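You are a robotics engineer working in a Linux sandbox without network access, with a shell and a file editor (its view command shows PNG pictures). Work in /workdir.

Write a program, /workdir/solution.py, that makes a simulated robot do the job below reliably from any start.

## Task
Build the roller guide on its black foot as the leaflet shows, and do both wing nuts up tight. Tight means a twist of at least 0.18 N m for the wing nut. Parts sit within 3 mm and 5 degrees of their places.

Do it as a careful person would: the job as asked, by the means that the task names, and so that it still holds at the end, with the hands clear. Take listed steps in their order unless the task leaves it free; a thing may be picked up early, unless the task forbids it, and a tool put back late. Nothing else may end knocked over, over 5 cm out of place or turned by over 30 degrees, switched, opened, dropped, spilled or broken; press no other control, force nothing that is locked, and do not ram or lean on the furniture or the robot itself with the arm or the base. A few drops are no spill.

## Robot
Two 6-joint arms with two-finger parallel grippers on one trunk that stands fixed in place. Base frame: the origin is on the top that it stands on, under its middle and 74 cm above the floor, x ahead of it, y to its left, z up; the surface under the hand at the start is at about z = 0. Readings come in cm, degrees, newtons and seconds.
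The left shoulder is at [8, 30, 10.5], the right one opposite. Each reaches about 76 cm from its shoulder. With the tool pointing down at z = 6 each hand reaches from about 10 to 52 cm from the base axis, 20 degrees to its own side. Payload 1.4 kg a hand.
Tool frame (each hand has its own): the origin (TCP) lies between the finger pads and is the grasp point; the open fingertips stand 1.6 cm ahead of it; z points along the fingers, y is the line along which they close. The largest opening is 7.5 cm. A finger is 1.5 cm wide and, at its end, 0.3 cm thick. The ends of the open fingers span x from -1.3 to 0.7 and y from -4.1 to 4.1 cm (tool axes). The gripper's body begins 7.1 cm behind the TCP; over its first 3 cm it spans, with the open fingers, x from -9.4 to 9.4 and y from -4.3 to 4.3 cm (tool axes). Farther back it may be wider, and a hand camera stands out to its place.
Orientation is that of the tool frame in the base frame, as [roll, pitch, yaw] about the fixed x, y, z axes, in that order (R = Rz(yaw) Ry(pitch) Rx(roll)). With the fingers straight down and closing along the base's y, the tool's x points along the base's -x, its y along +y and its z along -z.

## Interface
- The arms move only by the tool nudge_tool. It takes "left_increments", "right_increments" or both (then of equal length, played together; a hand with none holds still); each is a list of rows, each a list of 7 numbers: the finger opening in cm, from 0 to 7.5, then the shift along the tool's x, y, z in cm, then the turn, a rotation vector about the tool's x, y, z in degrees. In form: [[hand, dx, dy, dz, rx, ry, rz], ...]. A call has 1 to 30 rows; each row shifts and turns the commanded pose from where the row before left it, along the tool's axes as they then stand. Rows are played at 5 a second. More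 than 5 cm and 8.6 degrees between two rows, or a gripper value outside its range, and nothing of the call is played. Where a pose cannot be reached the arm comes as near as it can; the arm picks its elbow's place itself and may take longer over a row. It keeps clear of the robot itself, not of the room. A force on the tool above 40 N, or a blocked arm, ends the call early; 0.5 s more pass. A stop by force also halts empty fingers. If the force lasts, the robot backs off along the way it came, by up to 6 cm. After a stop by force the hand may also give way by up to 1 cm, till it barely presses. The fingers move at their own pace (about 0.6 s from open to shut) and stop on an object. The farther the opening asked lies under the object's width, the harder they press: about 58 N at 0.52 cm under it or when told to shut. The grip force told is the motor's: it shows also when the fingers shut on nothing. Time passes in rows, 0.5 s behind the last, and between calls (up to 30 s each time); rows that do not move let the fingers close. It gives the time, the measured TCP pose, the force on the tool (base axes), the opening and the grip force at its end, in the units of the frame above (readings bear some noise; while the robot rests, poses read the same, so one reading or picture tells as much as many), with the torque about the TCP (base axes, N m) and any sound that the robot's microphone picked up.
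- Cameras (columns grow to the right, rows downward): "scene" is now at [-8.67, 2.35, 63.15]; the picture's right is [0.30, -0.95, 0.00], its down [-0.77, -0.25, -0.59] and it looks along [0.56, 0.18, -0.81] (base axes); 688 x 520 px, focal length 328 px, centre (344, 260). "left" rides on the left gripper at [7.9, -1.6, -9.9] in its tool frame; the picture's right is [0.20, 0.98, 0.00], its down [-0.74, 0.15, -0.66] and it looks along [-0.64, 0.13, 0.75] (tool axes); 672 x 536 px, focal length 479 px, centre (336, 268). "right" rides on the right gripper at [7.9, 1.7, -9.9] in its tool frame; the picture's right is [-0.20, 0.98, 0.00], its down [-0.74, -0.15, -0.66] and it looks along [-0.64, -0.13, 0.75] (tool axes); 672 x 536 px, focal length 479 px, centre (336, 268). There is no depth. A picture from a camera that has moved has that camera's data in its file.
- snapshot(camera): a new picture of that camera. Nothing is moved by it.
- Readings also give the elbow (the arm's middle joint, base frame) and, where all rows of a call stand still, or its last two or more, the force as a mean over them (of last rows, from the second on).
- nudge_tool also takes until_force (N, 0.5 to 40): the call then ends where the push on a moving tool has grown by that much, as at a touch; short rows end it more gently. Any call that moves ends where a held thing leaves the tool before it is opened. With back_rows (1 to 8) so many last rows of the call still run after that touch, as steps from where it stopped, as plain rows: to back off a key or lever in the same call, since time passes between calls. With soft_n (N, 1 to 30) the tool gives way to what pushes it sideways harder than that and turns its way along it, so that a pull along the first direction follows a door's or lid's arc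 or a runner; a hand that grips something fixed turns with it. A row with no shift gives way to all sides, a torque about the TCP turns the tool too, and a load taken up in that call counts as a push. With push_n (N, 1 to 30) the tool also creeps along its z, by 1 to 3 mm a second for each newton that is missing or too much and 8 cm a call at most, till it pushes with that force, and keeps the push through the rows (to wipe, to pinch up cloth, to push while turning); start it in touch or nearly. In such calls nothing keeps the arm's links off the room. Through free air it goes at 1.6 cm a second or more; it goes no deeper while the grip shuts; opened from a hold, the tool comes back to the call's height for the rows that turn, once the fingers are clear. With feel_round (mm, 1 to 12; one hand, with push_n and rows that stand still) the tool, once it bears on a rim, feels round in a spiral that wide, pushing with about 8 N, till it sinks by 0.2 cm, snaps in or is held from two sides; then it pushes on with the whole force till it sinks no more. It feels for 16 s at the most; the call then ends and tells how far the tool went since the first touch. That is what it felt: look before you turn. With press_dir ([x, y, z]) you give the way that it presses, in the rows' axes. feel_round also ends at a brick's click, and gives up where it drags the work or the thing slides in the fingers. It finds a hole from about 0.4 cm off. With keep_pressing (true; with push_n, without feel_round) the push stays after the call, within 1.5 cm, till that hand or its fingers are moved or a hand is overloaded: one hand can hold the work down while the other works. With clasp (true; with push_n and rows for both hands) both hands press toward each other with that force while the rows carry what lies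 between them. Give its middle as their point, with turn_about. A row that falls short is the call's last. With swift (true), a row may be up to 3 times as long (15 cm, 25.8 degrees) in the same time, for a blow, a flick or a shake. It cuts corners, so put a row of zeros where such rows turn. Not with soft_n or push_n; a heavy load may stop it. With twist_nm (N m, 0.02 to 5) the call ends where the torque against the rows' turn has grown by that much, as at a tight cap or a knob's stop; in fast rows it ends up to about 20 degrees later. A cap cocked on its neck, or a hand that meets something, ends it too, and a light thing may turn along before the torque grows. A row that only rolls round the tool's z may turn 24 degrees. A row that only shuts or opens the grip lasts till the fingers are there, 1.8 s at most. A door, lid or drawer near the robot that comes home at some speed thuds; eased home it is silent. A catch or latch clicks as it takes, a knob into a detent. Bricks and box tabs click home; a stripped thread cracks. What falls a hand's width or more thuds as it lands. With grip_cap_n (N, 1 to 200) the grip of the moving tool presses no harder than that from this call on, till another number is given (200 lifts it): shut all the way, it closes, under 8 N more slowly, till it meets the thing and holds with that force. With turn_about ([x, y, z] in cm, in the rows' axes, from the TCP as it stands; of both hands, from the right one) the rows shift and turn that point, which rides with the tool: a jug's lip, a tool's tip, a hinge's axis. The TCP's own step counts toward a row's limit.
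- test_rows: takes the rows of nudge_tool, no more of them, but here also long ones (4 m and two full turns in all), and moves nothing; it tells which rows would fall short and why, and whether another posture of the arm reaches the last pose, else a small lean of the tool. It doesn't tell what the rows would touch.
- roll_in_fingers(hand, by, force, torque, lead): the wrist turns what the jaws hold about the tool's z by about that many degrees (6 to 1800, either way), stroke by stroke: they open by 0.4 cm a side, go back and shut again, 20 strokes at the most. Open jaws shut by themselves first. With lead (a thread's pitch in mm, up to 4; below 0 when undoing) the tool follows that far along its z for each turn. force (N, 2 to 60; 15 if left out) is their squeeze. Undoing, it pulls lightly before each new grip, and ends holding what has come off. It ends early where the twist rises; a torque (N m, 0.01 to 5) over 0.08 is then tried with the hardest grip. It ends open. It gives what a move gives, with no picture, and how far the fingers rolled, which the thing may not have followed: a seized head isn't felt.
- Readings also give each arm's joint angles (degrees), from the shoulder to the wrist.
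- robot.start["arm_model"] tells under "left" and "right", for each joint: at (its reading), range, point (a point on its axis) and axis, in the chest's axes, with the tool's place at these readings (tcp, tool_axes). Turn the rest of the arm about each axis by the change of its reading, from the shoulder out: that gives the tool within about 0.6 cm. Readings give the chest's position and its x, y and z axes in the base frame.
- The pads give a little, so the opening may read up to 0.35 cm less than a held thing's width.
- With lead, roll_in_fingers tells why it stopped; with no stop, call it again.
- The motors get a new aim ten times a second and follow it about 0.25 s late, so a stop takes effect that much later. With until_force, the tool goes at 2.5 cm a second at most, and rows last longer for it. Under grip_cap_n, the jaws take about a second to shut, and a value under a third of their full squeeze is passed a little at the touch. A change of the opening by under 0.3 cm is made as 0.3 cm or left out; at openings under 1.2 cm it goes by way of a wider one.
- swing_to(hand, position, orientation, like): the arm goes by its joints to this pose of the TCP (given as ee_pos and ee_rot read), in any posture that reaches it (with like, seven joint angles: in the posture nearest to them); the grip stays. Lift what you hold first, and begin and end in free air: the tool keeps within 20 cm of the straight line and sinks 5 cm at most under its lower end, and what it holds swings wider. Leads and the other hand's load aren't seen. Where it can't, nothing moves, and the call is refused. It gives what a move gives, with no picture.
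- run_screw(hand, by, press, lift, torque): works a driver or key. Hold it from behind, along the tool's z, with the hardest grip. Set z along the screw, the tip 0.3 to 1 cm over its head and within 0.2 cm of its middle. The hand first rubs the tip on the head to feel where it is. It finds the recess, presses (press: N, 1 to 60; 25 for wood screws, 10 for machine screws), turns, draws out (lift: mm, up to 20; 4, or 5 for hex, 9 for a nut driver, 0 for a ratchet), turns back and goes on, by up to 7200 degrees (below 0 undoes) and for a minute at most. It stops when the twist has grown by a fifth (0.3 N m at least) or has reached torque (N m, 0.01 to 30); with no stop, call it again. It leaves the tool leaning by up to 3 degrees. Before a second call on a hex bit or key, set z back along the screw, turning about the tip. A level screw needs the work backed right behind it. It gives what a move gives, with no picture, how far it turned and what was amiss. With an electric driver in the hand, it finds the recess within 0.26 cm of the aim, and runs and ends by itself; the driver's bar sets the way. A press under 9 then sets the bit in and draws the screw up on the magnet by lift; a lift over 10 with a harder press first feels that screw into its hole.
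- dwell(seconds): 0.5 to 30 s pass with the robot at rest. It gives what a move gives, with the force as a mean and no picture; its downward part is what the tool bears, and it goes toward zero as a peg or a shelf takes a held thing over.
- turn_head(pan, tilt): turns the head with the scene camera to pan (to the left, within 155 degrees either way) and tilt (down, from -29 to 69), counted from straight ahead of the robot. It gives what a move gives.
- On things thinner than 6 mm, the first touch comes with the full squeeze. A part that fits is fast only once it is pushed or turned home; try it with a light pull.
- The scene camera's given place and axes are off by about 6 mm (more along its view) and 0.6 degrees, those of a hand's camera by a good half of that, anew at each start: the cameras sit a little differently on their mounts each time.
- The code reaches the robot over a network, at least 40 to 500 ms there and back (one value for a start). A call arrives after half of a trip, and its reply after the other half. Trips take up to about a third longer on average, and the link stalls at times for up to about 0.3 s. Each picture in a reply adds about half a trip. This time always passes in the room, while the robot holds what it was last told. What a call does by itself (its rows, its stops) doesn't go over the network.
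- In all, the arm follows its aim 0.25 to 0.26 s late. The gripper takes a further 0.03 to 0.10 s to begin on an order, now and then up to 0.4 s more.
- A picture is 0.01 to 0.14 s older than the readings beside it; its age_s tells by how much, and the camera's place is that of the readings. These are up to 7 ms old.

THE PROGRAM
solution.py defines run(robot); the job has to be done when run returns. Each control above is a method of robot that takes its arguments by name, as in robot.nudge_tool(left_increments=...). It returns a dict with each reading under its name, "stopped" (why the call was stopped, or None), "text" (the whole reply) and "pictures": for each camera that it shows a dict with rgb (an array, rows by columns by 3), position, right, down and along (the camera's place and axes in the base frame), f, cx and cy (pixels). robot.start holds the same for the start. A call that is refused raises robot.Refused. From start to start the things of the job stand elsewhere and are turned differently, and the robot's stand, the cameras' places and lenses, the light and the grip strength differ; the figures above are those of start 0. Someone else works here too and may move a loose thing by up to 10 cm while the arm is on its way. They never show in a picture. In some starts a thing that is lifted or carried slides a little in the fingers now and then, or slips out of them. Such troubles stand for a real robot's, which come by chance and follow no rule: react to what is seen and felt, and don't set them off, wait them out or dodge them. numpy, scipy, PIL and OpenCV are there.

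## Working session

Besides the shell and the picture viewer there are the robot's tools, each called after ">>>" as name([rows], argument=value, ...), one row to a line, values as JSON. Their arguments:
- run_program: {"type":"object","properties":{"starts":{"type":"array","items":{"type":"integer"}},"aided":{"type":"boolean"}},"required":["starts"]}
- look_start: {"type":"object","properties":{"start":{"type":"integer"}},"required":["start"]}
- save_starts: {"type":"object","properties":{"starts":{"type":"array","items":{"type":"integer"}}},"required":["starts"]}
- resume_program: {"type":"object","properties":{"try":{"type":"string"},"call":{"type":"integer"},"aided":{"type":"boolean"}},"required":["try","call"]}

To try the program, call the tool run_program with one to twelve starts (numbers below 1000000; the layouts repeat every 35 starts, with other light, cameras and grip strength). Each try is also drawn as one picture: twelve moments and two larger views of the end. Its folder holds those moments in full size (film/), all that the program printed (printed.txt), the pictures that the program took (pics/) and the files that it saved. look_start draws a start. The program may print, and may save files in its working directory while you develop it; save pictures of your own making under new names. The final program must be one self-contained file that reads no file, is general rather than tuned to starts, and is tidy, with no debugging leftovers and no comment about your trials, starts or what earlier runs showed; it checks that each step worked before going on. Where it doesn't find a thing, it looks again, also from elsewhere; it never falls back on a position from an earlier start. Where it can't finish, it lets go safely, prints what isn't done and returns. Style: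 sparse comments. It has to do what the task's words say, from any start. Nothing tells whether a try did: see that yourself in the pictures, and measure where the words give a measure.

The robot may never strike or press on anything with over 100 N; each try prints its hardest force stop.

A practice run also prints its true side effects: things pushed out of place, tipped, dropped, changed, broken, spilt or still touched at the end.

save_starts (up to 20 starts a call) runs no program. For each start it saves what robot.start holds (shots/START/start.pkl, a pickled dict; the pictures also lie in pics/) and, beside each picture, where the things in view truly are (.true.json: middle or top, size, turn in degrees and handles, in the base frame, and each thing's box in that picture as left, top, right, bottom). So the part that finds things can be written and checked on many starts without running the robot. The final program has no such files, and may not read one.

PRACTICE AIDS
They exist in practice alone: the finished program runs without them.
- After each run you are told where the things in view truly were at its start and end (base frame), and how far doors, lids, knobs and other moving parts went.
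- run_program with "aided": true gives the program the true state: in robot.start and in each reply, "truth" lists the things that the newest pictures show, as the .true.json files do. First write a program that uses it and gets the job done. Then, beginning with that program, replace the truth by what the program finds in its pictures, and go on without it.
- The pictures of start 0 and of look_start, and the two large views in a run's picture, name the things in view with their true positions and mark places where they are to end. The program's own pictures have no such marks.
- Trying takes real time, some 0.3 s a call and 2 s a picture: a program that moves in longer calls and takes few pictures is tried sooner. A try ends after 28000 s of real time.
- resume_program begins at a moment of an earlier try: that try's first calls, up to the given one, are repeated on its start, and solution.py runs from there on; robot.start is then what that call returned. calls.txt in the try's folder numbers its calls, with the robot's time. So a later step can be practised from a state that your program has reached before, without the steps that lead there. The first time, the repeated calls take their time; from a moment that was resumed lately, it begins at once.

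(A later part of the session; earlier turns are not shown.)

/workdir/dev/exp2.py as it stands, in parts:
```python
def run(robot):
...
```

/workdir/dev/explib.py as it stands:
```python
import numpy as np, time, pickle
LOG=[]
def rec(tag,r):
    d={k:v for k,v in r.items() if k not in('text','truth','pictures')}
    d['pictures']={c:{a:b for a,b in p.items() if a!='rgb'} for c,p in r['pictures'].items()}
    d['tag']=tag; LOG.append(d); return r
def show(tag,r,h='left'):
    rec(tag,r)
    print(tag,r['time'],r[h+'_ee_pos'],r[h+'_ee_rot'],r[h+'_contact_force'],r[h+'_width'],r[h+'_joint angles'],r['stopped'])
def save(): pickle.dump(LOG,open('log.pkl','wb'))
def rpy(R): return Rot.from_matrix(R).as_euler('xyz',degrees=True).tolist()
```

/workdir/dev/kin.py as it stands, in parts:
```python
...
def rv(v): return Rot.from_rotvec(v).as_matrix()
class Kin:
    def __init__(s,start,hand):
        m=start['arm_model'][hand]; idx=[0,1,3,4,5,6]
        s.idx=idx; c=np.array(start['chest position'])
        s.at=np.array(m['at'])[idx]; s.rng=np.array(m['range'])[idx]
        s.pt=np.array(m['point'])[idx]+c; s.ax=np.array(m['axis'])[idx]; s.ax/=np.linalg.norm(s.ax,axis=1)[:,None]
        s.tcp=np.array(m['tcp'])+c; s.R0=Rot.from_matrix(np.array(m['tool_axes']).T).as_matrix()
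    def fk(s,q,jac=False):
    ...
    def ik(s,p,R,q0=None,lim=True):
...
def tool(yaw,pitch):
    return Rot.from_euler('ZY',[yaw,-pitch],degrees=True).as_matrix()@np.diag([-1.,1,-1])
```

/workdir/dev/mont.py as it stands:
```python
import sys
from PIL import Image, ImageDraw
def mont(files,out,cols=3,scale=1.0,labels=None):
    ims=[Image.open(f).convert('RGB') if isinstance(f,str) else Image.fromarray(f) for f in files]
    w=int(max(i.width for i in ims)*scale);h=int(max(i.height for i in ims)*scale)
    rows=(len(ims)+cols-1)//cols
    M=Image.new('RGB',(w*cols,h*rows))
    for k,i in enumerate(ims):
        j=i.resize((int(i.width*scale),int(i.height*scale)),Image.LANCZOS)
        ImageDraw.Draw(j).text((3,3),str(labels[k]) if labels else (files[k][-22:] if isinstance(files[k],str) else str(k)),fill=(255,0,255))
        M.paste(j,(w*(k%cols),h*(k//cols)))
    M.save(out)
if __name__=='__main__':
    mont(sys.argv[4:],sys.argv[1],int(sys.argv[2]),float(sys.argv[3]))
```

View /workdir/v/a.png

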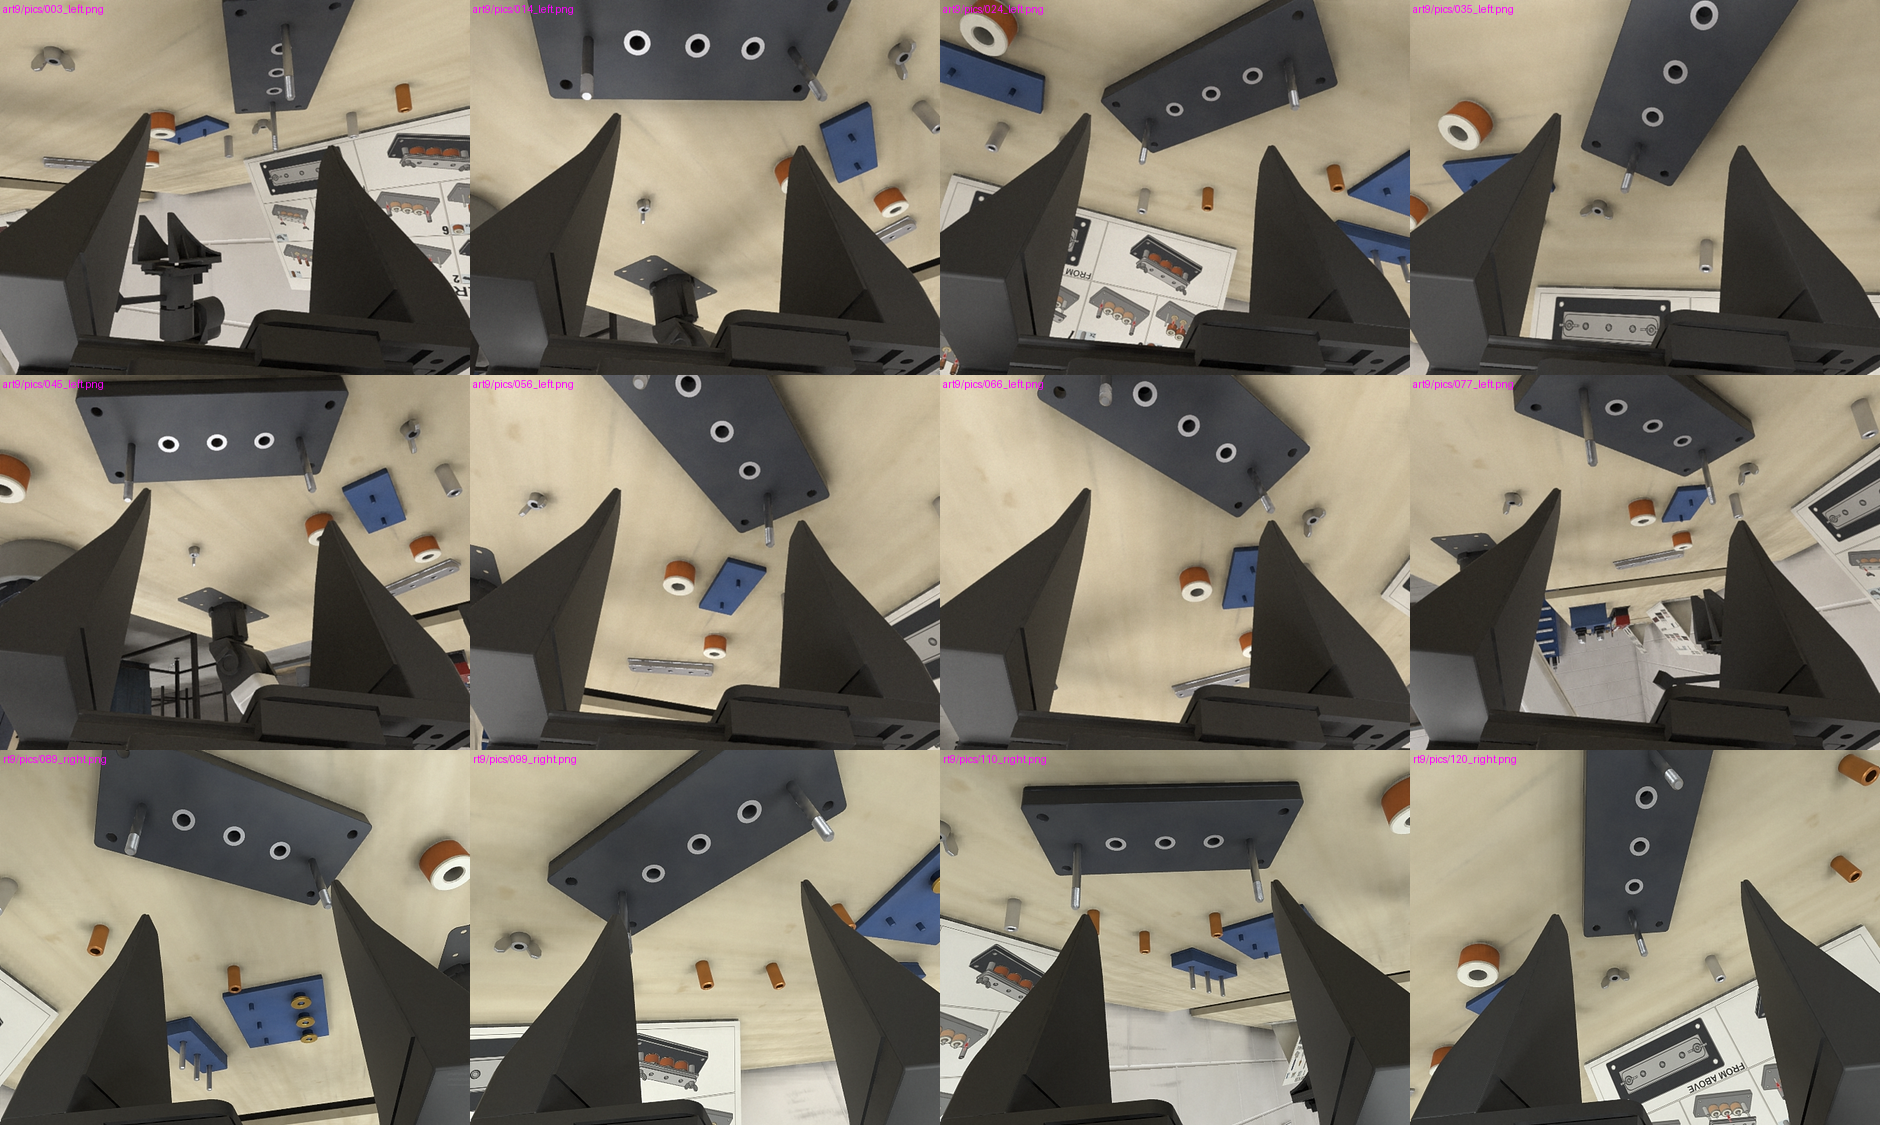

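```bash
cd /workdir; cat > dev/vis0.py <<'E'
import numpy as np, cv2, pickle, glob, json, sys
from PIL import Image
sys.path.insert(0,'/workdir/dev')
from kin import *
from mont import mont
from scipy.optimize import least_squares
class Cam:
    def __init__(s,d,rgb=None):
        s.p=np.array(d['position'],float); s.R=Rot.from_matrix(np.array([d['right'],d['down'],d['along']]).T).as_matrix()
        s.f=d['f'];s.c=np.array([d['cx'],d['cy']])-.5; s.rgb=rgb; s.k=0
        if rgb is not None: s.im=cv2.GaussianBlur(rgb.astype(np.float32),(0,0),.6)
    def proj(s,P,p=None,R=None):
        X=(P-(s.p if p is None else p))@(s.R if R is None else R); u=X[...,:2]/X[...,2:]
        return s.c+s.f*u*(1+s.k*(u*u).sum(-1,keepdims=True))
    def ray(s,uv):
        uv=np.asarray(uv,float); return np.concatenate([(uv-s.c)/s.f,np.ones(uv.shape[:-1]+(1,))],-1)@s.R.T
    def plane(s,uv,z):
        d=s.ray(uv); return s.p+d*((z-s.p[2])/d[...,2:])
def samp(im,uv):
    uv=np.asarray(uv,np.float32); sh=uv.shape[:-1]; u=uv.reshape(sh[0],-1,2)
    return cv2.remap(im,u[...,0],u[...,1],cv2.INTER_CUBIC,borderMode=cv2.BORDER_REPLICATE).reshape(sh+(-1,))
def edges(cam,uv,n,w,pol):
    t=np.arange(-w-1,w+1.01,.5); tg=n[:,::-1]*[1,-1]
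    pr=sum(samp(cam.im,uv[:,None]+n[:,None]*t[:,None]+tg[:,None]*a) for a in(-1,0,1))/3
    g=pr[:,2:]-pr[:,:-2]; m=np.where(pol[:,None]==0,np.linalg.norm(g,axis=2),g.sum(2)*pol[:,None]/1.73)
    k=m[:,1:-1].argmax(1)+1; i=np.arange(len(k)); a,b,c=m[i,k-1],m[i,k],m[i,k+1]
    off=t[1:-1][k]+.5*np.clip((a-c)/np.minimum(2*(a-2*b+c),-1e-6),-1,1)
    H,W=cam.im.shape[:2]; e=uv+n*off[:,None]
    ok=(e[:,0]>3)&(e[:,0]<W-4)&(e[:,1]>3)&(e[:,1]<H-4)&(b>=a)&(b>=c)
    return e,np.where(ok,b,0)
def load(run):
    L=pickle.load(open(run+'/log.pkl','rb')); fs=sorted(f for f in glob.glob(run+'/pics/*.png') if '/000_' not in f)
    out=[];last=None;k=0
    for d in L[1:]:
        if d['pictures']:
            (h,pd),=d['pictures'].items()
            c=Cam(pd,np.array(Image.open(fs[k]).convert('RGB')));c.file=fs[k];k+=1;c.hand=h;c.rd=last;c.tag=d['tag'];out.append(c)
        else:last=d
    return L,out
E
cat > dev/cal1.py <<'E'
from vis0 import *
def circ(c,r,n=20):
    a=np.arange(n)*2*np.pi/n; e=np.c_[np.cos(a),np.sin(a),0*a]; return c+r*e, np.c_[-e[:,1],e[:,0],0*a], e
G0=dict(pitch=3.6,ro=.75,ri=.43,hx=8.,hy=3.,hr=.35,W=4.,h=1.6,sx=6.4,sr=.3,rz=0.)
def model(G,cp):
    P=[];T=[];N=[];pol=[];kind=[]
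    def add(p,t,n,po,k): P.append(p);T.append(t+0*p);N.append(n+0*p);pol.append(np.full(len(p),po));kind.extend([k]*len(p))
    h=G['h']
    for i in(-1,0,1):
        add(*circ(np.array([i*G['pitch'],0,h+G['rz']]),G['ro']),-1,'ro');add(*circ(np.array([i*G['pitch'],0,h+G['rz']]),G['ri']),1,'ri')
    for a in(-1,1):
        for b in(-1,1): add(*circ(np.array([a*G['hx'],b*G['hy'],h]),G['hr'],12),1,'hole')
        s=np.linspace(-8,8,30); z=h if cp[1]*a<4 else 0
        add(np.c_[s,0*s+a*G['W'],0*s+z],np.array([1.,0,0]),np.array([0,a,0]),1,'side' if z else 'bot')
        s=np.linspace(-3,3,14); z=h if cp[0]*a<9 else 0
        add(np.c_[0*s+a*9,s,0*s+z],np.array([0,1.,0]),np.array([a,0,0]),1,'side' if z else 'bot')
        c=np.array([a*G['sx'],0,0]); d=(cp-c)*[1,1,0]; D=np.linalg.norm(d); d/=D; e=np.array([-d[1],d[0],0]); 
        for b in(-1,1):
            n=b*e*np.sqrt(1-(.3/D)**2)+d*.3/D; add(c+n*G['sr']+np.linspace(3,6.3,10)[:,None]*[0,0,1],np.array([0,0,1.]),n,0,'stud')
    return np.vstack(P),np.vstack(T),np.vstack(N),np.concatenate(pol),np.array(kind)
def measure(c,G,w):
    P,T,N,pol,kind=model(G,c.p); u=c.proj(P); t=c.proj(P+.01*T)-u; t/=np.linalg.norm(t,axis=1)[:,None]; n=t[:,::-1]*[1,-1]
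    n*=np.sign(((c.proj(P+.01*N)-u)*n).sum(1))[:,None]
    e,s=edges(c,u,n,w,pol); c.e,c.n,c.w,c.kind,c.cp=e,n,(s>6)*1.,kind,c.p.copy()
def res(c,G,x):
    return ((c.proj(model(G,c.cp)[0],c.p+x[:3],rv(x[3:])@c.R)-c.e)*c.n).sum(1)*c.w
def refine(c,G,ws):
    for w in ws:
        measure(c,G,w); x=least_squares(lambda x:np.r_[res(c,G,x),x[3:]*10],np.zeros(6),loss='cauchy',f_scale=w/6,max_nfev=15).x
        c.p=c.p+x[:3];c.R=rv(x[3:])@c.R
    r=res(c,G,np.zeros(6)); return ((np.abs(r)<.7)&(c.w>0)).sum()
def rings(c):
    g=cv2.cvtColor(c.rgb,cv2.COLOR_RGB2GRAY); out=[]
    cs,hi=cv2.findContours((g>115).astype(np.uint8),cv2.RETR_CCOMP,cv2.CHAIN_APPROX_NONE)
    for k,h in zip(cs,hi[0]):
        if h[3]<0 and h[2]>=0 and 30<len(k)<200:
            e=cv2.fitEllipse(k)
            if abs(cv2.contourArea(k)/(np.pi*e[1][0]*e[1][1]/4)-1)<.05 and .15<cv2.contourArea(cs[h[2]])/cv2.contourArea(k)<.6: out.append(e[0])
    return np.array(out)
def init(c,G):
    u=rings(c)
    if len(u)!=3:return False
    X=c.plane(u,1.6); o=np.argsort(X[:,0]); u=u[o]; P=np.array([[i*G['pitch'],0,G['h']] for i in(-1,0,1)])
    x=least_squares(lambda x:np.r_[(c.proj(P,c.p+x[:3],rv(x[3:])@c.R)-u).ravel(),x[:3],x[3:]*15],np.zeros(6)).x
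    c.p=c.p+x[:3];c.R=rv(x[3:])@c.R;return True
if __name__=='__main__':
    G=dict(G0);C=[]
    for run,ft,yaw in(('runs/005_start9',[27.7,2.5,0],144),('runs/005_start29',[30.4,6.2,0],-157)):
        L,cs=load(run); F=rv([0,0,np.radians(yaw)])
        for c in cs:
            if c.hand=='scene':continue
            c.run=run;c.F=F;c.ft=np.array(ft);c.p0,c.R0=c.p,c.R;c.p=F.T@(c.p-ft);c.R=F.T@c.R
            if init(c,G): c.score=refine(c,G,(16,10,6,4)); C.append(c)
    print([c.score for c in C])
    from scipy.sparse import lil_matrix
    keys=list(G)
    for it,w in enumerate((8,5,3,2.5)):
        for c in C: c.score=refine(c,G,(w,)); measure(c,G,w)
        U=[c for c in C if c.score>120]
        def f(x):
            g=dict(zip(keys,x)); 
            for c in U:c.k=x[len(keys)]
            return np.concatenate([res(c,g,x[len(keys)+1+6*i:][:6]) for i,c in enumerate(U)])
        n=len(U[0].e);S=lil_matrix((n*len(U),len(keys)+1+6*len(U)));S[:,:len(keys)+1]=1
        for i in range(len(U)):S[n*i:n*i+n,len(keys)+1+6*i:len(keys)+7+6*i]=1
        s=least_squares(f,np.r_[list(G.values()),U[0].k,np.zeros(6*len(U))],jac_sparsity=S,loss='cauchy',f_scale=w/8,max_nfev=12,x_scale='jac')
        x=s.x;G=dict(zip(keys,x))
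        for c in C:c.k=x[len(keys)]
        for i,c in enumerate(U):y=x[len(keys)+1+6*i:][:6];c.p=c.p+y[:3];c.R=rv(y[3:])@c.R
        r=s.fun;print(len(U),{k:round(float(v),3) for k,v in G.items()},x[len(keys)],np.median(np.abs(r[r!=0])))
    print([int(c.score) for c in C])
    for c in U:c.im=c.rgb=None
    pickle.dump([vars(c) for c in U],open('dev/cal1.pkl','wb'))
E
time python3 dev/cal1.py
```

```text
[np.int64(187), np.int64(185), np.int64(181), np.int64(200), np.int64(221), np.int64(231), np.int64(226), np.int64(183), np.int64(193), np.int64(218), np.int64(194), np.int64(162), np.int64(173), np.int64(207), np.int64(206), np.int64(211), np.int64(186), np.int64(227), np.int64(206), np.int64(224), np.int64(198), np.int64(182), np.int64(217), np.int64(191), np.int64(199), np.int64(211), np.int64(186), np.int64(216), np.int64(184), np.int64(213), np.int64(205), np.int64(176), np.int64(205), np.int64(216), np.int64(199), np.int64(183), np.int64(173), np.int64(183)]
38 {'pitch': 3.621, 'ro': 0.762, 'ri': 0.443, 'hx': 7.938, 'hy': 2.932, 'hr': 0.344, 'W': 3.996, 'h': 1.607, 'sx': 6.364, 'sr': 0.276, 'rz': 0.011} 0.003332612694186155 0.18793068033610436
38 {'pitch': 3.62, 'ro': 0.762, 'ri': 0.443, 'hx': 7.933, 'hy': 2.923, 'hr': 0.346, 'W': 3.993, 'h': 1.606, 'sx': 6.349, 'sr': 0.283, 'rz': 0.014} 0.0050134605937873986 0.14063150477000477
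38 {'pitch': 3.619, 'ro': 0.762, 'ri': 0.443, 'hx': 7.932, 'hy': 2.92, 'hr': 0.346, 'W': 3.99, 'h': 1.605, 'sx': 6.344, 'sr': 0.288, 'rz': 0.015} 0.005718249229756753 0.1254096854754838
38 {'pitch': 3.618, 'ro': 0.761, 'ri': 0.442, 'hx': 7.931, 'hy': 2.918, 'hr': 0.346, 'W': 3.989, 'h': 1.604, 'sx': 6.341, 'sr': 0.29, 'rz': 0.016} 0.006066978433384099 0.11946893376112801
[212, 223, 228, 207, 257, 267, 246, 211, 220, 271, 227, 190, 216, 232, 243, 250, 230, 269, 245, 270, 228, 226, 262, 246, 242, 242, 238, 252, 239, 243, 240, 218, 240, 254, 233, 231, 217, 210]
real	0m26.396s
user	0m30.588s
sys	0m0.467s
```

```bash
cd /workdir; cat > dev/cal2.py <<'E'
from cal1 import *
G=dict(pitch=3.6,ro=.758,ri=.44,hx=7.9,hy=2.9,hr=.345,W=3.99,h=1.6,sx=6.3,sr=.29,rz=0.01)
np.set_printoptions(precision=2,suppress=True,linewidth=200)
out=[]
for run,ft,yaw in(('runs/005_start9',[27.7,2.5,0],144),('runs/005_start29',[30.4,6.2,0],-157)):
    L,cs=load(run); F=rv([0,0,np.radians(yaw)])
    goals=[d for d in L if d['tag'][0]=='goal']
    for c,g in zip(cs,goals):
        c.p0,c.R0=c.p,c.R;c.p=F.T@(c.p-ft);c.R=F.T@c.R
        p,R=c.p,c.R
        if not init(c,G):
            best=None
            for k in range(12):
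                c.p,c.R=p,R
                c.R=R@rv(np.random.randn(3)*.04*[1,1,.3])
                s=refine(c,G,(24,16,10,6,4))
                if best is None or s>best[0]:best=(s,c.p,c.R)
                if s>190:break
            c.p,c.R=best[1:]
        s=refine(c,G,(16,10,6,4,2.5))
        p=F@c.p+ft;R=F@c.R
        q=np.array(c.rd[c.hand+'_joint angles'])[[0,1,3,4,5,6]];q1=np.array(g[c.hand+'_joint angles'])[[0,1,3,4,5,6]]
        if s>170:
            out.append(dict(run=run,hand=c.hand,q=q,p=p,R=R,p0=c.p0,R0=c.R0,rd=c.rd,goal=g['tag'][2],start=L[0],q1=q1))
            if '9'==run[-1] and 't9' in run:print(c.hand[0],s,q,'dq',q-g['tag'][2],'dp',p-c.p0,'dR',np.degrees(Rot.from_matrix(R@c.R0.T).as_rotvec()))
pickle.dump(out,open('dev/cal2.pkl','wb'));print(len(out))
E
time python3 dev/cal2.py
```

```text
l 208 [ 45.1  20.5  78.5  81.9  77.6 -45. ] dq [-0.03 -0.67  0.91 -0.37  0.39  0.06] dp [ 0.36 -0.96 -0.25] dR [-4.37 -3.32 -5.67]
l 221 [ 43.6 -14.4 121.2  48.1  75.8 -38. ] dq [-0.02  0.68 -0.74  0.55 -0.25 -0.51] dp [ 0.21 -0.73  0.5 ] dR [-2.39 -5.4  -5.15]
l 217 [ 53.7   3.4 103.1  62.4  85.7 -69.8] dq [-0.26 -0.39  0.8  -0.75 -0.5   0.24] dp [-0.09 -1.53  0.53] dR [-3.31 -2.81 -5.59]
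l 239 [ 65.5  22.   81.3  82.2 113.8 107.1] dq [-0.1  -0.45  0.32 -0.45 -0.38 -0.14] dp [-1.77 -1.06  0.56] dR [-0.66  0.14 -4.79]
l 212 [ 66.6 -17.7 116.2  58.2 104.9  36.2] dq [-0.26  0.61 -0.49  0.64  0.31  0.33] dp [-1.02 -0.56  0.44] dR [-0.55 -3.29 -5.05]
l 251 [ 61.9  14.4  80.1  81.8 103.3  77.2] dq [ 0.09 -0.74  0.85 -0.75  0.63 -0.48] dp [-1.69 -0.59  0.37] dR [-1.02 -1.88 -5.83]
l 256 [ 74.8   0.3 109.6  59.9 121.9  87.7] dq [-0.19  0.56 -0.29  0.18 -0.66 -0.21] dp [-1.82 -0.73  0.43] dR [ 0.89 -1.03 -4.5 ]
l 243 [ 73.3 -27.1 128.7  49.2 112.7  47.5] dq [-0.34  0.41 -0.39  0.48  0.08  0.11] dp [-1.36 -0.52  0.5 ] dR [ 0.15 -3.36 -4.54]
l 211 [44.3 20.4 82.7 74.3 82.9 25.4] dq [ 0.02 -0.9   1.07 -0.75  0.84  0.53] dp [-0.6   0.04 -0.23] dR [-2.95 -4.08 -5.62]
l 223 [36.7 20.9 86.8 73.  75.8 51.7] dq [ 0.21  1.06 -0.63  0.72  0.88 -0.37] dp [-1.16  0.33 -0.  ] dR [-2.9  -4.59 -5.57]
l 265 [ 35.8   9.5  89.5  78.8  70.5 -93.7] dq [ 0.1   0.77 -0.43 -0.49  0.54  0.15] dp [ 0.2  -1.46  0.67] dR [-4.04 -4.53 -5.43]
l 220 [46.5  3.7 95.8 68.8 83.2 25.4] dq [-0.21  0.78 -0.4   0.53 -0.63 -0.2 ] dp [-0.58 -0.05 -0.12] dR [-2.35 -4.44 -5.46]
l 221 [49.3 17.4 86.2 72.9 92.2 59.4] dq [-0.14 -0.64  0.84 -0.66 -0.42 -0.26] dp [-1.15 -0.15  0.25] dR [-1.83 -2.96 -5.67]
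l 191 [ 48.2  14.8  86.   75.1  82.2 -28.3] dq [ 0.25  0.78  0.4  -0.48  0.44  0.23] dp [ 0.14 -0.85 -0.13] dR [-3.51 -3.39 -5.8 ]
l 218 [ 57.6  11.8  87.7  75.7  93.6 -37.2] dq [ 0.11  0.38  0.96 -0.92  0.54  0.3 ] dp [-0.11 -1.3   0.07] dR [-2.97 -1.99 -5.87]
l 192 [ 64.5 -19.9 121.6  51.8 102.3  13.1] dq [-0.2  -0.58  0.99 -0.83 -0.34  0.31] dp [-0.67 -0.64  0.4 ] dR [-0.91 -3.59 -5.02]
l 229 [ 38.8 -25.2 127.5  49.3  73.1 -46. ] dq [ 0.11  0.37 -0.69  0.76  0.6   0.26] dp [ 0.19 -0.67  0.74] dR [-2.   -5.99 -5.02]
r 244 [57.9 15.6 77.1 77.5 91.7 62.9] dq [-0.06  1.01 -0.63 -0.08 -0.66 -0.56] dp [-1.02 -0.26 -0.69] dR [ 0.32 -1.43  2.26]
r 263 [ 78.8 -10.8 121.8  42.8 118.7  39.2] dq [-0.06  0.67 -0.56  0.69 -0.24  0.39] dp [-0.41 -0.62 -0.69] dR [-0.74 -1.43  2.51]
r 262 [ 54.2  24.8  69.5  81.6  84.5 -30. ] dq [-0.07 -0.91  0.91 -0.76  0.57  0.3 ] dp [-0.02 -0.06 -0.61] dR [ 0.93 -1.33  2.19]
r 243 [ 46.7   6.2  95.3  66.3  74.7 -76. ] dq [ 0.38  0.69 -0.62  0.48  0.77  0.46] dp [ 0.24  0.46 -0.1 ] dR [ 0.69 -1.6   2.35]
r 246 [ 54.5  -8.2 117.5  41.5  87.9  22.6] dq [-0.13  0.82 -0.68  0.73 -0.37 -0.28] dp [-0.26 -0.57 -0.7 ] dR [ 0.27 -2.01  2.38]
r 224 [51.  13.4 92.2 59.6 84.  20.4] dq [ 0.25 -0.6   0.64 -0.5   0.67  0.54] dp [-0.51 -0.48 -0.67] dR [ 0.58 -1.92  2.33]
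r 263 [64.1 19.  77.1 76.4 97.5 -4.4] dq [-0.06 -0.46  0.5  -0.56 -0.73  0.13] dp [-0.17 -0.21 -0.59] dR [ 0.34 -0.93  2.1 ]
r 238 [ 43.5  17.   89.   69.3  65.8 -82.8] dq [ 0.23  0.83 -0.57  0.63  0.67  0.52] dp [ 0.27  0.49 -0.24] dR [ 1.03 -1.72  2.15]
r 260 [ 55.2  -8.3 113.7  47.9  86.3  -8.2] dq [-0.21  0.85 -0.82  0.67 -0.49 -0.34] dp [ 0.04 -0.32 -0.46] dR [ 0.25 -1.79  2.32]
r 229 [48.8 15.  84.1 71.8 84.1 83.6] dq [ 0.19 -0.6   0.74 -0.65  0.48 -0.47] dp [-1.42 -0.01 -0.55] dR [ 0.21 -2.04  2.41]
r 269 [ 83.2  -9.3 120.4  46.  122.6  34.8] dq [-0.18  0.64 -0.33  0.2  -0.42  0.25] dp [-0.25 -0.64 -0.63] dR [-0.91 -1.26  2.37]
r 233 [55.4  9.6 89.5 67.4 91.9 74.3] dq [ 0.1  -0.67  0.87 -0.7   0.39 -0.43] dp [-1.12 -0.22 -0.65] dR [ 0.15 -1.78  2.29]
63
real	0m36.626s
user	0m36.590s
sys	0m0.248s
```

```bash
cd /workdir; cat > dev/cal3.py <<'E'
from vis0 import *
np.set_printoptions(precision=2,suppress=True,linewidth=200)
D=pickle.load(open('dev/cal2.pkl','rb'))
def fineq(K,rd,h):
    q=np.array(rd[h+'_joint angles'])[K.idx]; p=np.array(rd[h+'_ee_pos']);R=Rot.from_euler('xyz',rd[h+'_ee_rot'],degrees=True).as_matrix()
    return q,p,R
for run in sorted({d['run'] for d in D}):
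  for h in('left','right'):
    S=[d for d in D if d['run']==run and d['hand']==h]; K=Kin(S[0]['start'],h)
    e=[];M=[]
    for d in S:
        q,p,R=fineq(K,d['rd'],h); a,B,J,P=K.fk(q,True); e.append(np.r_[p-a,np.degrees(Rot.from_matrix(R@B.T).as_rotvec())])
        M.append(np.r_[R.T@(d['p0']-p),np.degrees(Rot.from_matrix(R.T@d['R0']).as_rotvec())])
        com=[(P[1]+P[2])/2,(P[2]+P[3])/2,P[4],(P[5]+a)/2]; ms=[1.4,1.,.7,.7]; first=[1,2,3,5]
        d['tau']=np.array([sum(m*np.cross(c-P[j],[0,0,-.098])@J[3:,j] for m,c,f in zip(ms,com,first) if f>=j) for j in range(6)])
        d['J']=J
    print(run,h,len(S),'fk-vs-read',np.std(e,0),'mount',np.mean(M,0),np.std(M,0))
    m=np.mean(M,0)
    def f(x,use):
        out=[]
        x=x*use
        for d in S:
            q=d['q']+x[:6]+x[12:18]*d['tau']+x[18:24]*np.clip((d['q']-d['goal'])/.2,-1,1)+x[30:36]*np.radians(d['q']-K.at)+x[36:42]*np.tanh(d['tau']/.05)
            a,B=K.fk(q); 
            p=a+B@(m[:3]+x[6:9]);R=B@rv(np.radians(m[3:]))@rv(np.radians(x[9:12]))
            W=rv(np.radians(x[27:30])); p=W@(p-K.pt[0])+K.pt[0]+x[24:27];R=W@R
            c=d['p']+d['R'][:,2]*20
            out.append(np.r_[10*(p+R[:,2]*20-c),np.degrees(Rot.from_matrix(R@d['R'].T).as_rotvec())*3])
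        return np.array(out)
    for name,rg in(('off+mount',[(0,12)]),('+sag',[(0,18)]),('+sag+base',[(0,18),(24,30)]),('+sag+lash',[(0,24)]),('+sag+scale',[(0,18),(30,36)]),('+sag+gravlash',[(0,18),(36,42)]),('all',[(0,42)])):
        use=np.zeros(42)
        for a,b in rg:use[a:b]=1
        pr=np.r_[[.1]*6,[1.5]*3,[1]*3,[.2]*6,[.5]*6,[1]*3,[.5]*3,[.5]*6,[.5]*6]
        s=least_squares(lambda x:np.r_[f(x,use).ravel(),x*pr],np.zeros(42),loss='soft_l1')
        r=f(s.x,use); print('  ',name,np.sqrt((r**2).mean(0))/[1,1,1,3,3,3]); 
        if name in('+sag','all'):print('       ',*[s.x[i:i+6] for i in range(0,42,6) if use[i]])
E
time python3 dev/cal3.py
```

```text
runs/005_start29 left 22 fk-vs-read [0.02 0.02 0.02 0.05 0.07 0.04] mount [  7.85  -1.68 -10.02 -34.3  -28.04  74.71] [0.04 0.03 0.03 0.05 0.05 0.04]
   off+mount [0.76 0.71 0.86 0.3  0.33 0.21]
   +sag [0.69 0.71 0.5  0.31 0.3  0.2 ]
        [ 1.18 -0.4   4.63 -2.75  0.3  -3.66] [ 0.16 -0.    0.21 -0.45  0.49  0.46] [ 0.   -0.01 -0.67  0.71  0.18  0.65]
   +sag+base [0.46 0.53 0.25 0.15 0.13 0.13]
   +sag+lash [0.64 0.57 0.46 0.3  0.29 0.19]
   +sag+scale [0.68 0.7  0.48 0.29 0.32 0.2 ]
   +sag+gravlash [0.69 0.71 0.5  0.31 0.3  0.2 ]
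   all [0.39 0.41 0.27 0.15 0.13 0.08]
        [-0.11 -0.82  0.42 -1.52 -0.07 -4.61] [ 0.18  0.13  0.51 -0.25  0.22  0.15] [ 0.    0.12 -0.12  0.32  0.4   0.07] [ 0.11 -0.02 -0.    0.01  0.03  0.06] [-0.47 -0.29 -0.2   0.22 -0.53  0.  ] [ 0.24 -0.14  0.25 -0.18  0.02  0.03] [ 0.   -0.03  0.02 -0.01  0.01  0.2 ]
runs/005_start29 right 12 fk-vs-read [0.03 0.02 0.02 0.05 0.05 0.05] mount [  7.88   1.66  -9.8  -29.44 -36.28  96.86] [0.03 0.05 0.02 0.05 0.05 0.04]
   off+mount [0.63 0.58 0.52 0.2  0.33 0.09]
   +sag [0.58 0.57 0.41 0.18 0.21 0.1 ]
        [ 0.44 -0.29  2.   -0.5   1.    0.22] [-0.24  0.18  0.55 -0.34 -0.06 -0.18] [ 0.    0.02 -0.46  1.36  0.91  2.39]
   +sag+base [0.59 0.46 0.37 0.17 0.2  0.08]
   +sag+lash [0.59 0.48 0.37 0.2  0.14 0.07]
   +sag+scale [0.66 0.53 0.41 0.18 0.19 0.07]
   +sag+gravlash [0.58 0.58 0.42 0.18 0.21 0.08]
   all [0.5  0.35 0.34 0.17 0.13 0.05]
        [-0.51 -1.01 -0.13 -0.46  0.75 -0.43] [-0.23  0.14  0.45 -0.34  0.03 -0.09] [0.   0.08 0.02 0.97 2.04 0.06] [0.19 0.05 0.12 0.18 0.18 0.08] [-0.35  0.24  0.1  -0.39  0.03 -0.02] [ 0.26 -0.04  0.02  0.44  0.46  0.04] [-0.   -0.04 -0.01 -0.02 -0.2   0.12]
runs/005_start9 left 17 fk-vs-read [0.02 0.02 0.03 0.06 0.05 0.04] mount [  7.86  -1.68 -10.02 -34.36 -27.96  74.71] [0.05 0.06 0.03 0.04 0.03 0.03]
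   off+mount [1.37 2.04 1.62 0.7  0.49 0.19]
   +sag [1.55 1.32 1.   0.59 0.51 0.19]
        [ 2.21  1.33 17.71 -5.42 -0.46 -3.42] [ 0.02 -0.47 -1.08 -1.08  0.5   0.92] [ 0.   -0.29 -3.12  2.03  0.2  -0.07]
   +sag+base [0.55 0.34 0.29 0.12 0.12 0.15]
   +sag+lash [1.5  1.16 0.87 0.6  0.52 0.2 ]
   +sag+scale [1.63 1.07 0.96 0.58 0.52 0.22]
   +sag+gravlash [1.54 1.32 1.   0.58 0.51 0.19]
   all [0.41 0.24 0.23 0.12 0.11 0.09]
        [-0.69  0.74 -1.97 -3.56 -1.18 -6.19] [ 0.06 -0.23 -0.34 -0.65 -0.    0.21] [-0.    0.05  0.25 -0.13  0.72  0.07] [ 0.12  0.01 -0.03 -0.02  0.    0.05] [-1.74 -0.32  0.4   0.29 -0.71  0.03] [ 0.03 -0.13  0.07 -0.33  0.35  0.07] [ 0.    0.03 -0.08 -0.04  0.06  0.3 ]
runs/005_start9 right 12 fk-vs-read [0.02 0.02 0.02 0.04 0.04 0.06] mount [  7.89   1.68  -9.74 -29.51 -36.25  96.83] [0.05 0.05 0.03 0.04 0.05 0.03]
   off+mount [0.7  0.56 1.34 0.39 0.3  0.31]
   +sag [0.54 0.46 1.06 0.28 0.23 0.3 ]
        [ 1.17  0.95 14.25 -3.44  0.45 -1.58] [ 0.34 -0.17 -0.23 -0.33 -0.14 -0.01] [ 0.   -0.23 -2.35  1.84  0.76 -1.28]
   +sag+base [0.41 0.31 0.28 0.1  0.1  0.14]
   +sag+lash [0.53 0.46 0.84 0.25 0.23 0.29]
   +sag+scale [0.55 0.41 1.03 0.25 0.21 0.27]
   +sag+gravlash [0.54 0.46 1.06 0.26 0.22 0.32]
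   all [0.38 0.28 0.22 0.08 0.06 0.12]
        [ 0.3   0.54 -0.76 -2.1  -1.03 -1.89] [ 0.3  -0.21 -0.02 -0.17  0.05  0.17] [-0.    0.01  0.33  0.23  0.7  -0.11] [ 0.08  0.03  0.03  0.03  0.06 -0.06] [-0.16 -0.37  0.12 -0.58 -1.59  0.01] [ 0.01 -0.07 -0.48 -0.13  0.28 -0.16] [-0.    0.02 -0.03 -0.08 -0.   -0.13]
real	0m33.066s
user	1m2.113s
sys	0m0.032s
```

```bash
cd /workdir; cat > dev/cal4.py <<'E'
from vis0 import *
np.set_printoptions(precision=2,suppress=True,linewidth=200)
D=pickle.load(open('dev/cal2.pkl','rb'))
for run in sorted({d['run'] for d in D})[::-1]:
  for h in('left','right')[:1]:
    S=[d for d in D if d['run']==run and d['hand']==h]; K=Kin(S[0]['start'],h)
    for d in sorted(S,key=lambda d:d['q'][5]):
        p=np.array(d['rd'][h+'_ee_pos']);R=Rot.from_euler('xyz',d['rd'][h+'_ee_rot'],degrees=True).as_matrix()
        E=d['R']@d['R0'].T; pt=d['p']+E@(p-d['p0']); w=np.degrees(Rot.from_matrix(E).as_rotvec())
        a,B,J,P=K.fk(d['q'],True)
        Z=rv([0,0,-np.radians(d['q'][0])]);
        print(d['q'].round(0),'dp',pt-p,'tool',R.T@(pt-p),'w',w,'w tool',R.T@w,'w arm',Z.T@w)
    print()
E
python3 dev/cal4.py
```

```text
[ 36.  10.  90.  79.  70. -94.] dp [-0.18 -1.41  0.91] tool [-1.42  0.81 -0.42] w [-4.04 -4.53 -5.43] w tool [-3.95 -0.58  7.1 ] w arm [-0.63 -6.04 -5.43]
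[ 54.   3. 103.  62.  86. -70.] dp [-0.59 -1.73  0.93] tool [-1.87  0.6  -0.6 ] w [-3.31 -2.81 -5.59] w tool [-3.4  -2.07  5.85] w arm [ 0.31 -4.33 -5.59]
[ 39. -25. 128.  49.  73. -46.] dp [-0.45 -1.04  1.44] tool [-1.65 -0.27 -0.76] w [-2.   -5.99 -5.02] w tool [-2.62 -3.16  6.95] w arm [ 2.19 -5.93 -5.02]
[ 45.  20.  78.  82.  78. -45.] dp [-0.08 -1.6   0.47] tool [-1.65 -0.14 -0.22] w [-4.37 -3.32 -5.67] w tool [-2.42 -3.36  6.72] w arm [-0.74 -5.44 -5.67]
[ 44. -14. 121.  48.  76. -38.] dp [-0.39 -1.2   1.27] tool [-1.63 -0.41 -0.61] w [-2.39 -5.4  -5.15] w tool [-2.2  -3.42  6.7 ] w arm [ 1.99 -5.56 -5.15]
[ 58.  12.  88.  76.  94. -37.] dp [-0.67 -1.96  0.58] tool [-2.02 -0.45 -0.57] w [-2.97 -1.99 -5.87] w tool [-2.06 -3.37  5.62] w arm [ 0.09 -3.58 -5.87]
[ 48.  15.  86.  75.  82. -28.] dp [-0.26 -1.66  0.59] tool [-1.62 -0.67 -0.33] w [-3.51 -3.39 -5.8 ] w tool [-1.72 -3.67  6.4 ] w arm [ 0.19 -4.88 -5.8 ]
[ 64. -20. 122.  52. 102.  13.] dp [-1.06 -1.52  1.11] tool [-0.95 -1.71 -0.91] w [-0.91 -3.59 -5.02] w tool [ 0.5  -3.51  5.13] w arm [ 2.85 -2.36 -5.02]
[44. 20. 83. 74. 83. 25.] dp [-0.17 -1.22  0.46] tool [-0.23 -1.26 -0.3 ] w [-2.95 -4.08 -5.62] w tool [ 1.37 -4.04  6.22] w arm [ 0.74 -4.98 -5.62]
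[46.  4. 96. 69. 83. 25.] dp [-0.31 -1.22  0.71] tool [-0.24 -1.36 -0.43] w [-2.35 -4.44 -5.46] w tool [ 1.32 -3.86  6.2 ] w arm [ 1.61 -4.76 -5.46]
[ 67. -18. 116.  58. 105.  36.] dp [-1.14 -1.57  1.1 ] tool [-0.22 -1.96 -1.03] w [-0.55 -3.29 -5.05] w tool [ 1.44 -2.95  5.08] w arm [ 2.8  -1.81 -5.05]
[ 73. -27. 129.  49. 113.  48.] dp [-1.47 -1.44  1.18] tool [ 0.13 -2.03 -1.22] w [ 0.15 -3.36 -4.54] w tool [ 1.71 -2.42  4.81] w arm [ 3.27 -0.82 -4.54]
[37. 21. 87. 73. 76. 52.] dp [-0.14 -0.84  0.43] tool [ 0.42 -0.82 -0.23] w [-2.9  -4.59 -5.57] w tool [ 2.75 -2.79  6.72] w arm [ 0.42 -5.42 -5.57]
[49. 17. 86. 73. 92. 59.] dp [-0.43 -1.3   0.61] tool [ 0.61 -1.22 -0.61] w [-1.83 -2.96 -5.67] w tool [ 2.69 -2.4   5.59] w arm [ 1.05 -3.32 -5.67]
[ 62.  14.  80.  82. 103.  77.] dp [-1.05 -1.71  0.62] tool [ 1.29 -1.37 -0.94] w [-1.02 -1.88 -5.83] w tool [ 2.83 -1.46  5.33] w arm [ 1.18 -1.78 -5.83]
[ 75.   0. 110.  60. 122.  88.] dp [-1.48 -1.58  0.7 ] tool [ 1.26 -1.29 -1.39] w [ 0.89 -1.03 -4.5 ] w tool [ 1.94 -0.5   4.26] w arm [ 1.23  0.59 -4.5 ]
[ 66.  22.  81.  82. 114. 107.] dp [-1.1  -1.8   0.44] tool [ 1.64 -0.67 -1.22] w [-0.66  0.14 -4.79] w tool [2.35 0.65 4.18] w arm [-0.4  -0.54 -4.79]

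[ 28.   8.  92.  78.  70. -94.] dp [ 0.39 -0.91 -0.3 ] tool [-0.42  0.78  0.52] w [-1.31 -3.64 -4.24] w tool [-2.16  0.52  5.29] w arm [ 0.54 -3.83 -4.24]
[ 46.   1. 105.  62.  86. -70.] dp [ 0.36 -0.93 -0.25] tool [-0.62  0.68  0.46] w [-0.85 -2.58 -4.35] w tool [-2.05 -0.33  4.69] w arm [ 1.28 -2.4  -4.35]
[ 31. -27. 129.  50.  73. -46.] dp [ 0.39 -0.55 -0.08] tool [-0.45  0.26  0.43] w [ 0.36 -4.44 -3.67] w tool [-1.92 -1.09  5.34] w arm [ 2.58 -3.64 -3.67]
[ 38.  18.  81.  81.  78. -45.] dp [ 0.42 -0.7  -0.61] tool [-0.66  0.42  0.65] w [-1.44 -2.81 -4.6 ] w tool [-1.9  -1.03  5.15] w arm [ 0.57 -3.11 -4.6 ]
[ 36. -17. 123.  49.  76. -38.] dp [ 0.42 -0.55 -0.15] tool [-0.47  0.25  0.45] w [ 0.12 -4.11 -3.89] w tool [-1.76 -1.23  5.23] w arm [ 2.51 -3.25 -3.89]
[ 50.  10.  90.  76.  94. -37.] dp [ 0.26 -0.81 -0.47] tool [-0.8   0.18  0.51] w [-0.51 -1.97 -4.68] w tool [-1.83 -1.07  4.64] w arm [ 1.2  -1.65 -4.68]
[ 41.  12.  89.  75.  82. -28.] dp [ 0.32 -0.57 -0.56] tool [-0.56  0.15  0.63] w [-0.99 -2.83 -4.61] w tool [-1.66 -1.54  5.01] w arm [ 1.09 -2.8  -4.61]
[ 43.  21.  81.  77.  83. -26.] dp [ 0.42 -0.55 -0.6 ] tool [-0.63  0.25  0.61] w [-1.21 -2.39 -4.41] w tool [-1.54 -1.51  4.69] w arm [ 0.73 -2.58 -4.41]
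[ 54.  14.  92.  68. 101.   0.] dp [ 0.27 -0.39 -0.47] tool [-0.42 -0.11  0.5 ] w [-0.18 -1.6  -4.3 ] w tool [-0.72 -1.93  4.11] w arm [ 1.19 -1.08 -4.3 ]
[ 58. -22. 123.  53. 102.  14.] dp [ 0.14 -0.34 -0.24] tool [-0.18 -0.2   0.36] w [ 0.66 -2.72 -3.9 ] w tool [-0.2  -1.97  4.37] w arm [ 2.65 -0.9  -3.9 ]
[ 47. -20. 128.  41.  94.  17.] dp [ 0.18 -0.21 -0.24] tool [-0.1  -0.07  0.35] w [ 0.89 -3.19 -3.91] w tool [ 0.05 -1.88  4.77] w arm [ 2.95 -1.51 -3.91]
[ 54. -27. 133.  40. 100.  23.] dp [ 0.11 -0.24 -0.21] tool [-0.04 -0.14  0.3 ] w [ 1.17 -3.06 -3.76] w tool [ 0.2  -1.81  4.64] w arm [ 3.16 -0.87 -3.76]
[39.  2. 98. 69. 83. 25.] dp [ 0.03 -0.15 -0.55] tool [ 0.01 -0.03  0.57] w [-0.31 -2.99 -4.36] w tool [ 0.19 -2.06  4.87] w arm [ 1.63 -2.52 -4.36]
[37. 18. 86. 74. 83. 25.] dp [ 0.02 -0.16 -0.65] tool [-0.06 -0.07  0.66] w [-0.66 -2.85 -4.52] w tool [ 0.01 -2.29  4.87] w arm [ 1.18 -2.68 -4.52]
[ 73. -30. 132.  52. 118.  28.] dp [-0.02 -0.36 -0.14] tool [-0.1  -0.32  0.19] w [ 1.4  -2.34 -3.73] w tool [ 0.13 -1.62  4.32] w arm [ 2.64  0.67 -3.73]
[ 60. -20. 117.  59. 105.  37.] dp [-0.05 -0.27 -0.34] tool [ 0.12 -0.26  0.33] w [ 0.74 -2.6  -3.88] w tool [ 0.41 -2.    4.26] w arm [ 2.62 -0.67 -3.88]
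[ 67. -29. 129.  51. 113.  49.] dp [-0.16 -0.27 -0.26] tool [ 0.25 -0.26  0.19] w [ 1.34 -2.54 -3.57] w tool [ 0.65 -1.63  4.23] w arm [ 2.87  0.24 -3.57]
[29. 19. 90. 72. 75. 51.] dp [-0.4  -0.19 -0.71] tool [0.29 0.09 0.78] w [-0.65 -3.37 -4.68] w tool [ 0.86 -2.11  5.34] w arm [ 1.05 -3.27 -4.68]
[42. 15. 89. 72. 92. 59.] dp [-0.17 -0.24 -0.55] tool [ 0.27 -0.16  0.54] w [ 0.1  -1.84 -4.47] w tool [ 0.75 -1.61  4.5 ] w arm [ 1.29 -1.31 -4.47]
[ 55.  12.  83.  82. 104.  78.] dp [-0.45 -0.5  -0.55] tool [ 0.72 -0.28  0.39] w [ 0.76 -1.22 -4.69] w tool [ 0.92 -1.37  4.61] w arm [ 1.44 -0.07 -4.69]
[ 68.  -1. 111.  61. 122.  88.] dp [-0.4  -0.36 -0.47] tool [ 0.69 -0.13  0.16] w [ 1.78 -0.75 -3.76] w tool [ 0.89 -0.72  4.07] w arm [ 1.36  1.37 -3.76]
[ 58.  20.  85.  81. 113. 107.] dp [-0.42 -0.57 -0.54] tool [ 0.86 -0.06  0.21] w [ 0.72  0.2  -3.99] w tool [ 1.05 -0.28  3.91] w arm [ 0.21  0.72 -3.99]
```

```bash
cd /workdir
cat > dev/exp3.py <<'E'
def run(robot):
    st=robot.start; rec('start',st)
    T=st['truth']
    Ks={h:Kin(st,h) for h in('left','right')}
    def view(hand,tg,dist,pitch,dy,ang=.42):
        K=Ks[hand];by=30 if hand=='left' else -30
        cam=np.array([7.9,-1.6 if hand=='left' else 1.7,-9.9])
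        az=np.degrees(np.arctan2(tg[1]-by,tg[0]-6))
        R=tool(az+dy,pitch)
        d=np.array([-np.sin(ang),-.1*np.sign(cam[1]),np.cos(ang)]);d/=np.linalg.norm(d)
        p=np.array(tg)-R@d*dist-R@cam
        q,e=K.ik(p,R)
        if e>.01: print('no',tg,p);return
        print(tg,p)
        robot.swing_to(hand=hand,position=(p+[0,0,3]).tolist(),orientation=rpy(R))
        rec('sw',robot.swing_to(hand=hand,position=p.tolist(),orientation=rpy(R)))
        rec('dw',robot.dwell(seconds=.5))
        rec(('pic',hand),robot.snapshot(camera=hand))
        robot.swing_to(hand=hand,position=(p+[0,0,3]).tolist(),orientation=rpy(R))
    view('left',[44.9,32,5],17,15,0)
    view('left',[27.3,25.4,2],16,0,0)
    view('left',[27.3,25.4,2],14,35,0)
    view('left',[43.1,7.8,2],16,20,0)
    view('left',[30.4,6.2,5],18,35,0)
    rec('sw',robot.swing_to(hand='left',position=[40,8,22],orientation=rpy(tool(0,45))))
    rec(('pic','left'),robot.snapshot(camera='left'))
    robot.swing_to(hand='left',position=[25,45,14],orientation=rpy(tool(30,10)))
    view('right',[46.7,-8,1],18,15,0)
    view('right',[46.7,-8,1],16,40,50)
    view('right',[39,-13,2],16,10,0)
    view('right',[29.2,-31.5,2],16,0,0)
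    view('right',[12.8,-6.6,1],16,0,0)
    view('right',[12.8,-6.6,1],13,40,-30)
    save()
E
cat dev/kin.py dev/explib.py dev/exp3.py > solution.py
```

```text
(no output)
```

>>> run_program(starts=[29], aided=true)

```text
start 29: the program ran to its end; ended at 50 s after 58 calls; force stops 0; side effects: none; picture: runs/006_start29/film.png
truly, at the start (base frame, cm): guide foot middle [30.4, 6.2, 3.4], turned -157.0 degrees; steel axle middle [45.0, 36.5, 3.1], turned -91.0 degrees; thrust washer middle [27.8, 30.4, 1.9], turned -96.0 degrees; bronze bush middle [40.1, 21.7, 1.4], turned -178.0 degrees; guide roller middle [29.2, -31.5, 1.3], turned 132.0 degrees; steel axle middle [44.9, 32.0, 3.1], turned -91.0 degrees; thrust washer middle [27.3, 25.4, 1.9], turned -96.0 degrees; bronze bush middle [43.1, 7.8, 1.4], turned 13.0 degrees; guide roller middle [40.5, -32.8, 1.3], turned 24.0 degrees; steel axle middle [44.8, 27.5, 3.1], turned -91.0 degrees; thrust washer middle [26.7, 20.4, 1.9], turned -96.0 degrees; bronze bush middle [9.0, 14.9, 1.4], turned 22.0 degrees; top rail middle [46.7, -8.0, 0.6], turned -108.0 degrees; spacer middle [25.0, -4.2, 1.6], turned 11.0 degrees; spacer middle [39.0, -13.0, 1.6], turned 139.0 degrees; wing nut middle [12.8, -6.6, 0.9], turned -131.0 degrees
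truly, at the end (base frame, cm): guide foot middle [30.4, 6.2, 3.4], turned -157.0 degrees; steel axle middle [45.0, 36.5, 3.1], turned -91.0 degrees; thrust washer middle [27.8, 30.4, 1.9], turned -96.0 degrees; bronze bush middle [40.1, 21.7, 1.4], turned -178.0 degrees; guide roller middle [29.2, -31.5, 1.3], turned 132.0 degrees; steel axle middle [44.9, 32.0, 3.1], turned -91.0 degrees; thrust washer middle [27.3, 25.4, 1.9], turned -96.0 degrees; bronze bush middle [43.1, 7.8, 1.4], turned 13.0 degrees; guide roller middle [40.5, -32.8, 1.3], turned 24.0 degrees; steel axle middle [44.8, 27.5, 3.1], turned -91.0 degrees; thrust washer middle [26.7, 20.4, 1.9], turned -96.0 degrees; bronze bush middle [9.0, 14.9, 1.4], turned 22.0 degrees; top rail middle [46.7, -8.0, 0.6], turned -108.0 degrees; spacer middle [25.0, -4.2, 1.6], turned 11.0 degrees; spacer middle [39.0, -13.0, 1.6], turned 139.0 degrees; wing nut middle [12.8, -6.6, 0.9], turned -131.0 degrees
[44.9, 32, 5] [44.43835804 31.88458103 10.61597857]
[27.3, 25.4, 2] [28.67815365 25.11049413  6.63691926]
[27.3, 25.4, 2] [27.54004479 25.55987828  5.58300727]
[43.1, 7.8, 2] [42.87870951  7.94166994  6.83891532]
[30.4, 6.2, 5] [27.96650485  8.30674721 10.62910975]
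[46.7, -8, 1] [45.69427699 -8.44011438  7.38856527]
[46.7, -8, 1] [46.42309582 -9.88462897  5.45726678]
[39, -13, 2] [ 39.56648143 -12.82959759   6.8110073 ]
[29.2, -31.5, 2] [ 30.59831241 -31.698574     6.63691926]
[12.8, -6.6, 1] [13.29662    -5.27785106  5.63691926]
[12.8, -6.6, 1] [13.64623459 -6.35170108  4.15168841]
```

```bash
cd /workdir; R=$(ls -d runs/*| tail -1); python3 - <<E
import sys,glob;sys.path.insert(0,'dev')
from mont import *
import numpy as np
fs=sorted(f for f in glob.glob('$R/pics/*.png') if '/000_' not in f)
mont([np.array(Image.open(f).convert('RGB'))[0:300,170:500] for f in fs],'v/a.png',4,1.45,[f[-13:] for f in fs])
E
```

```text
(no output)
```

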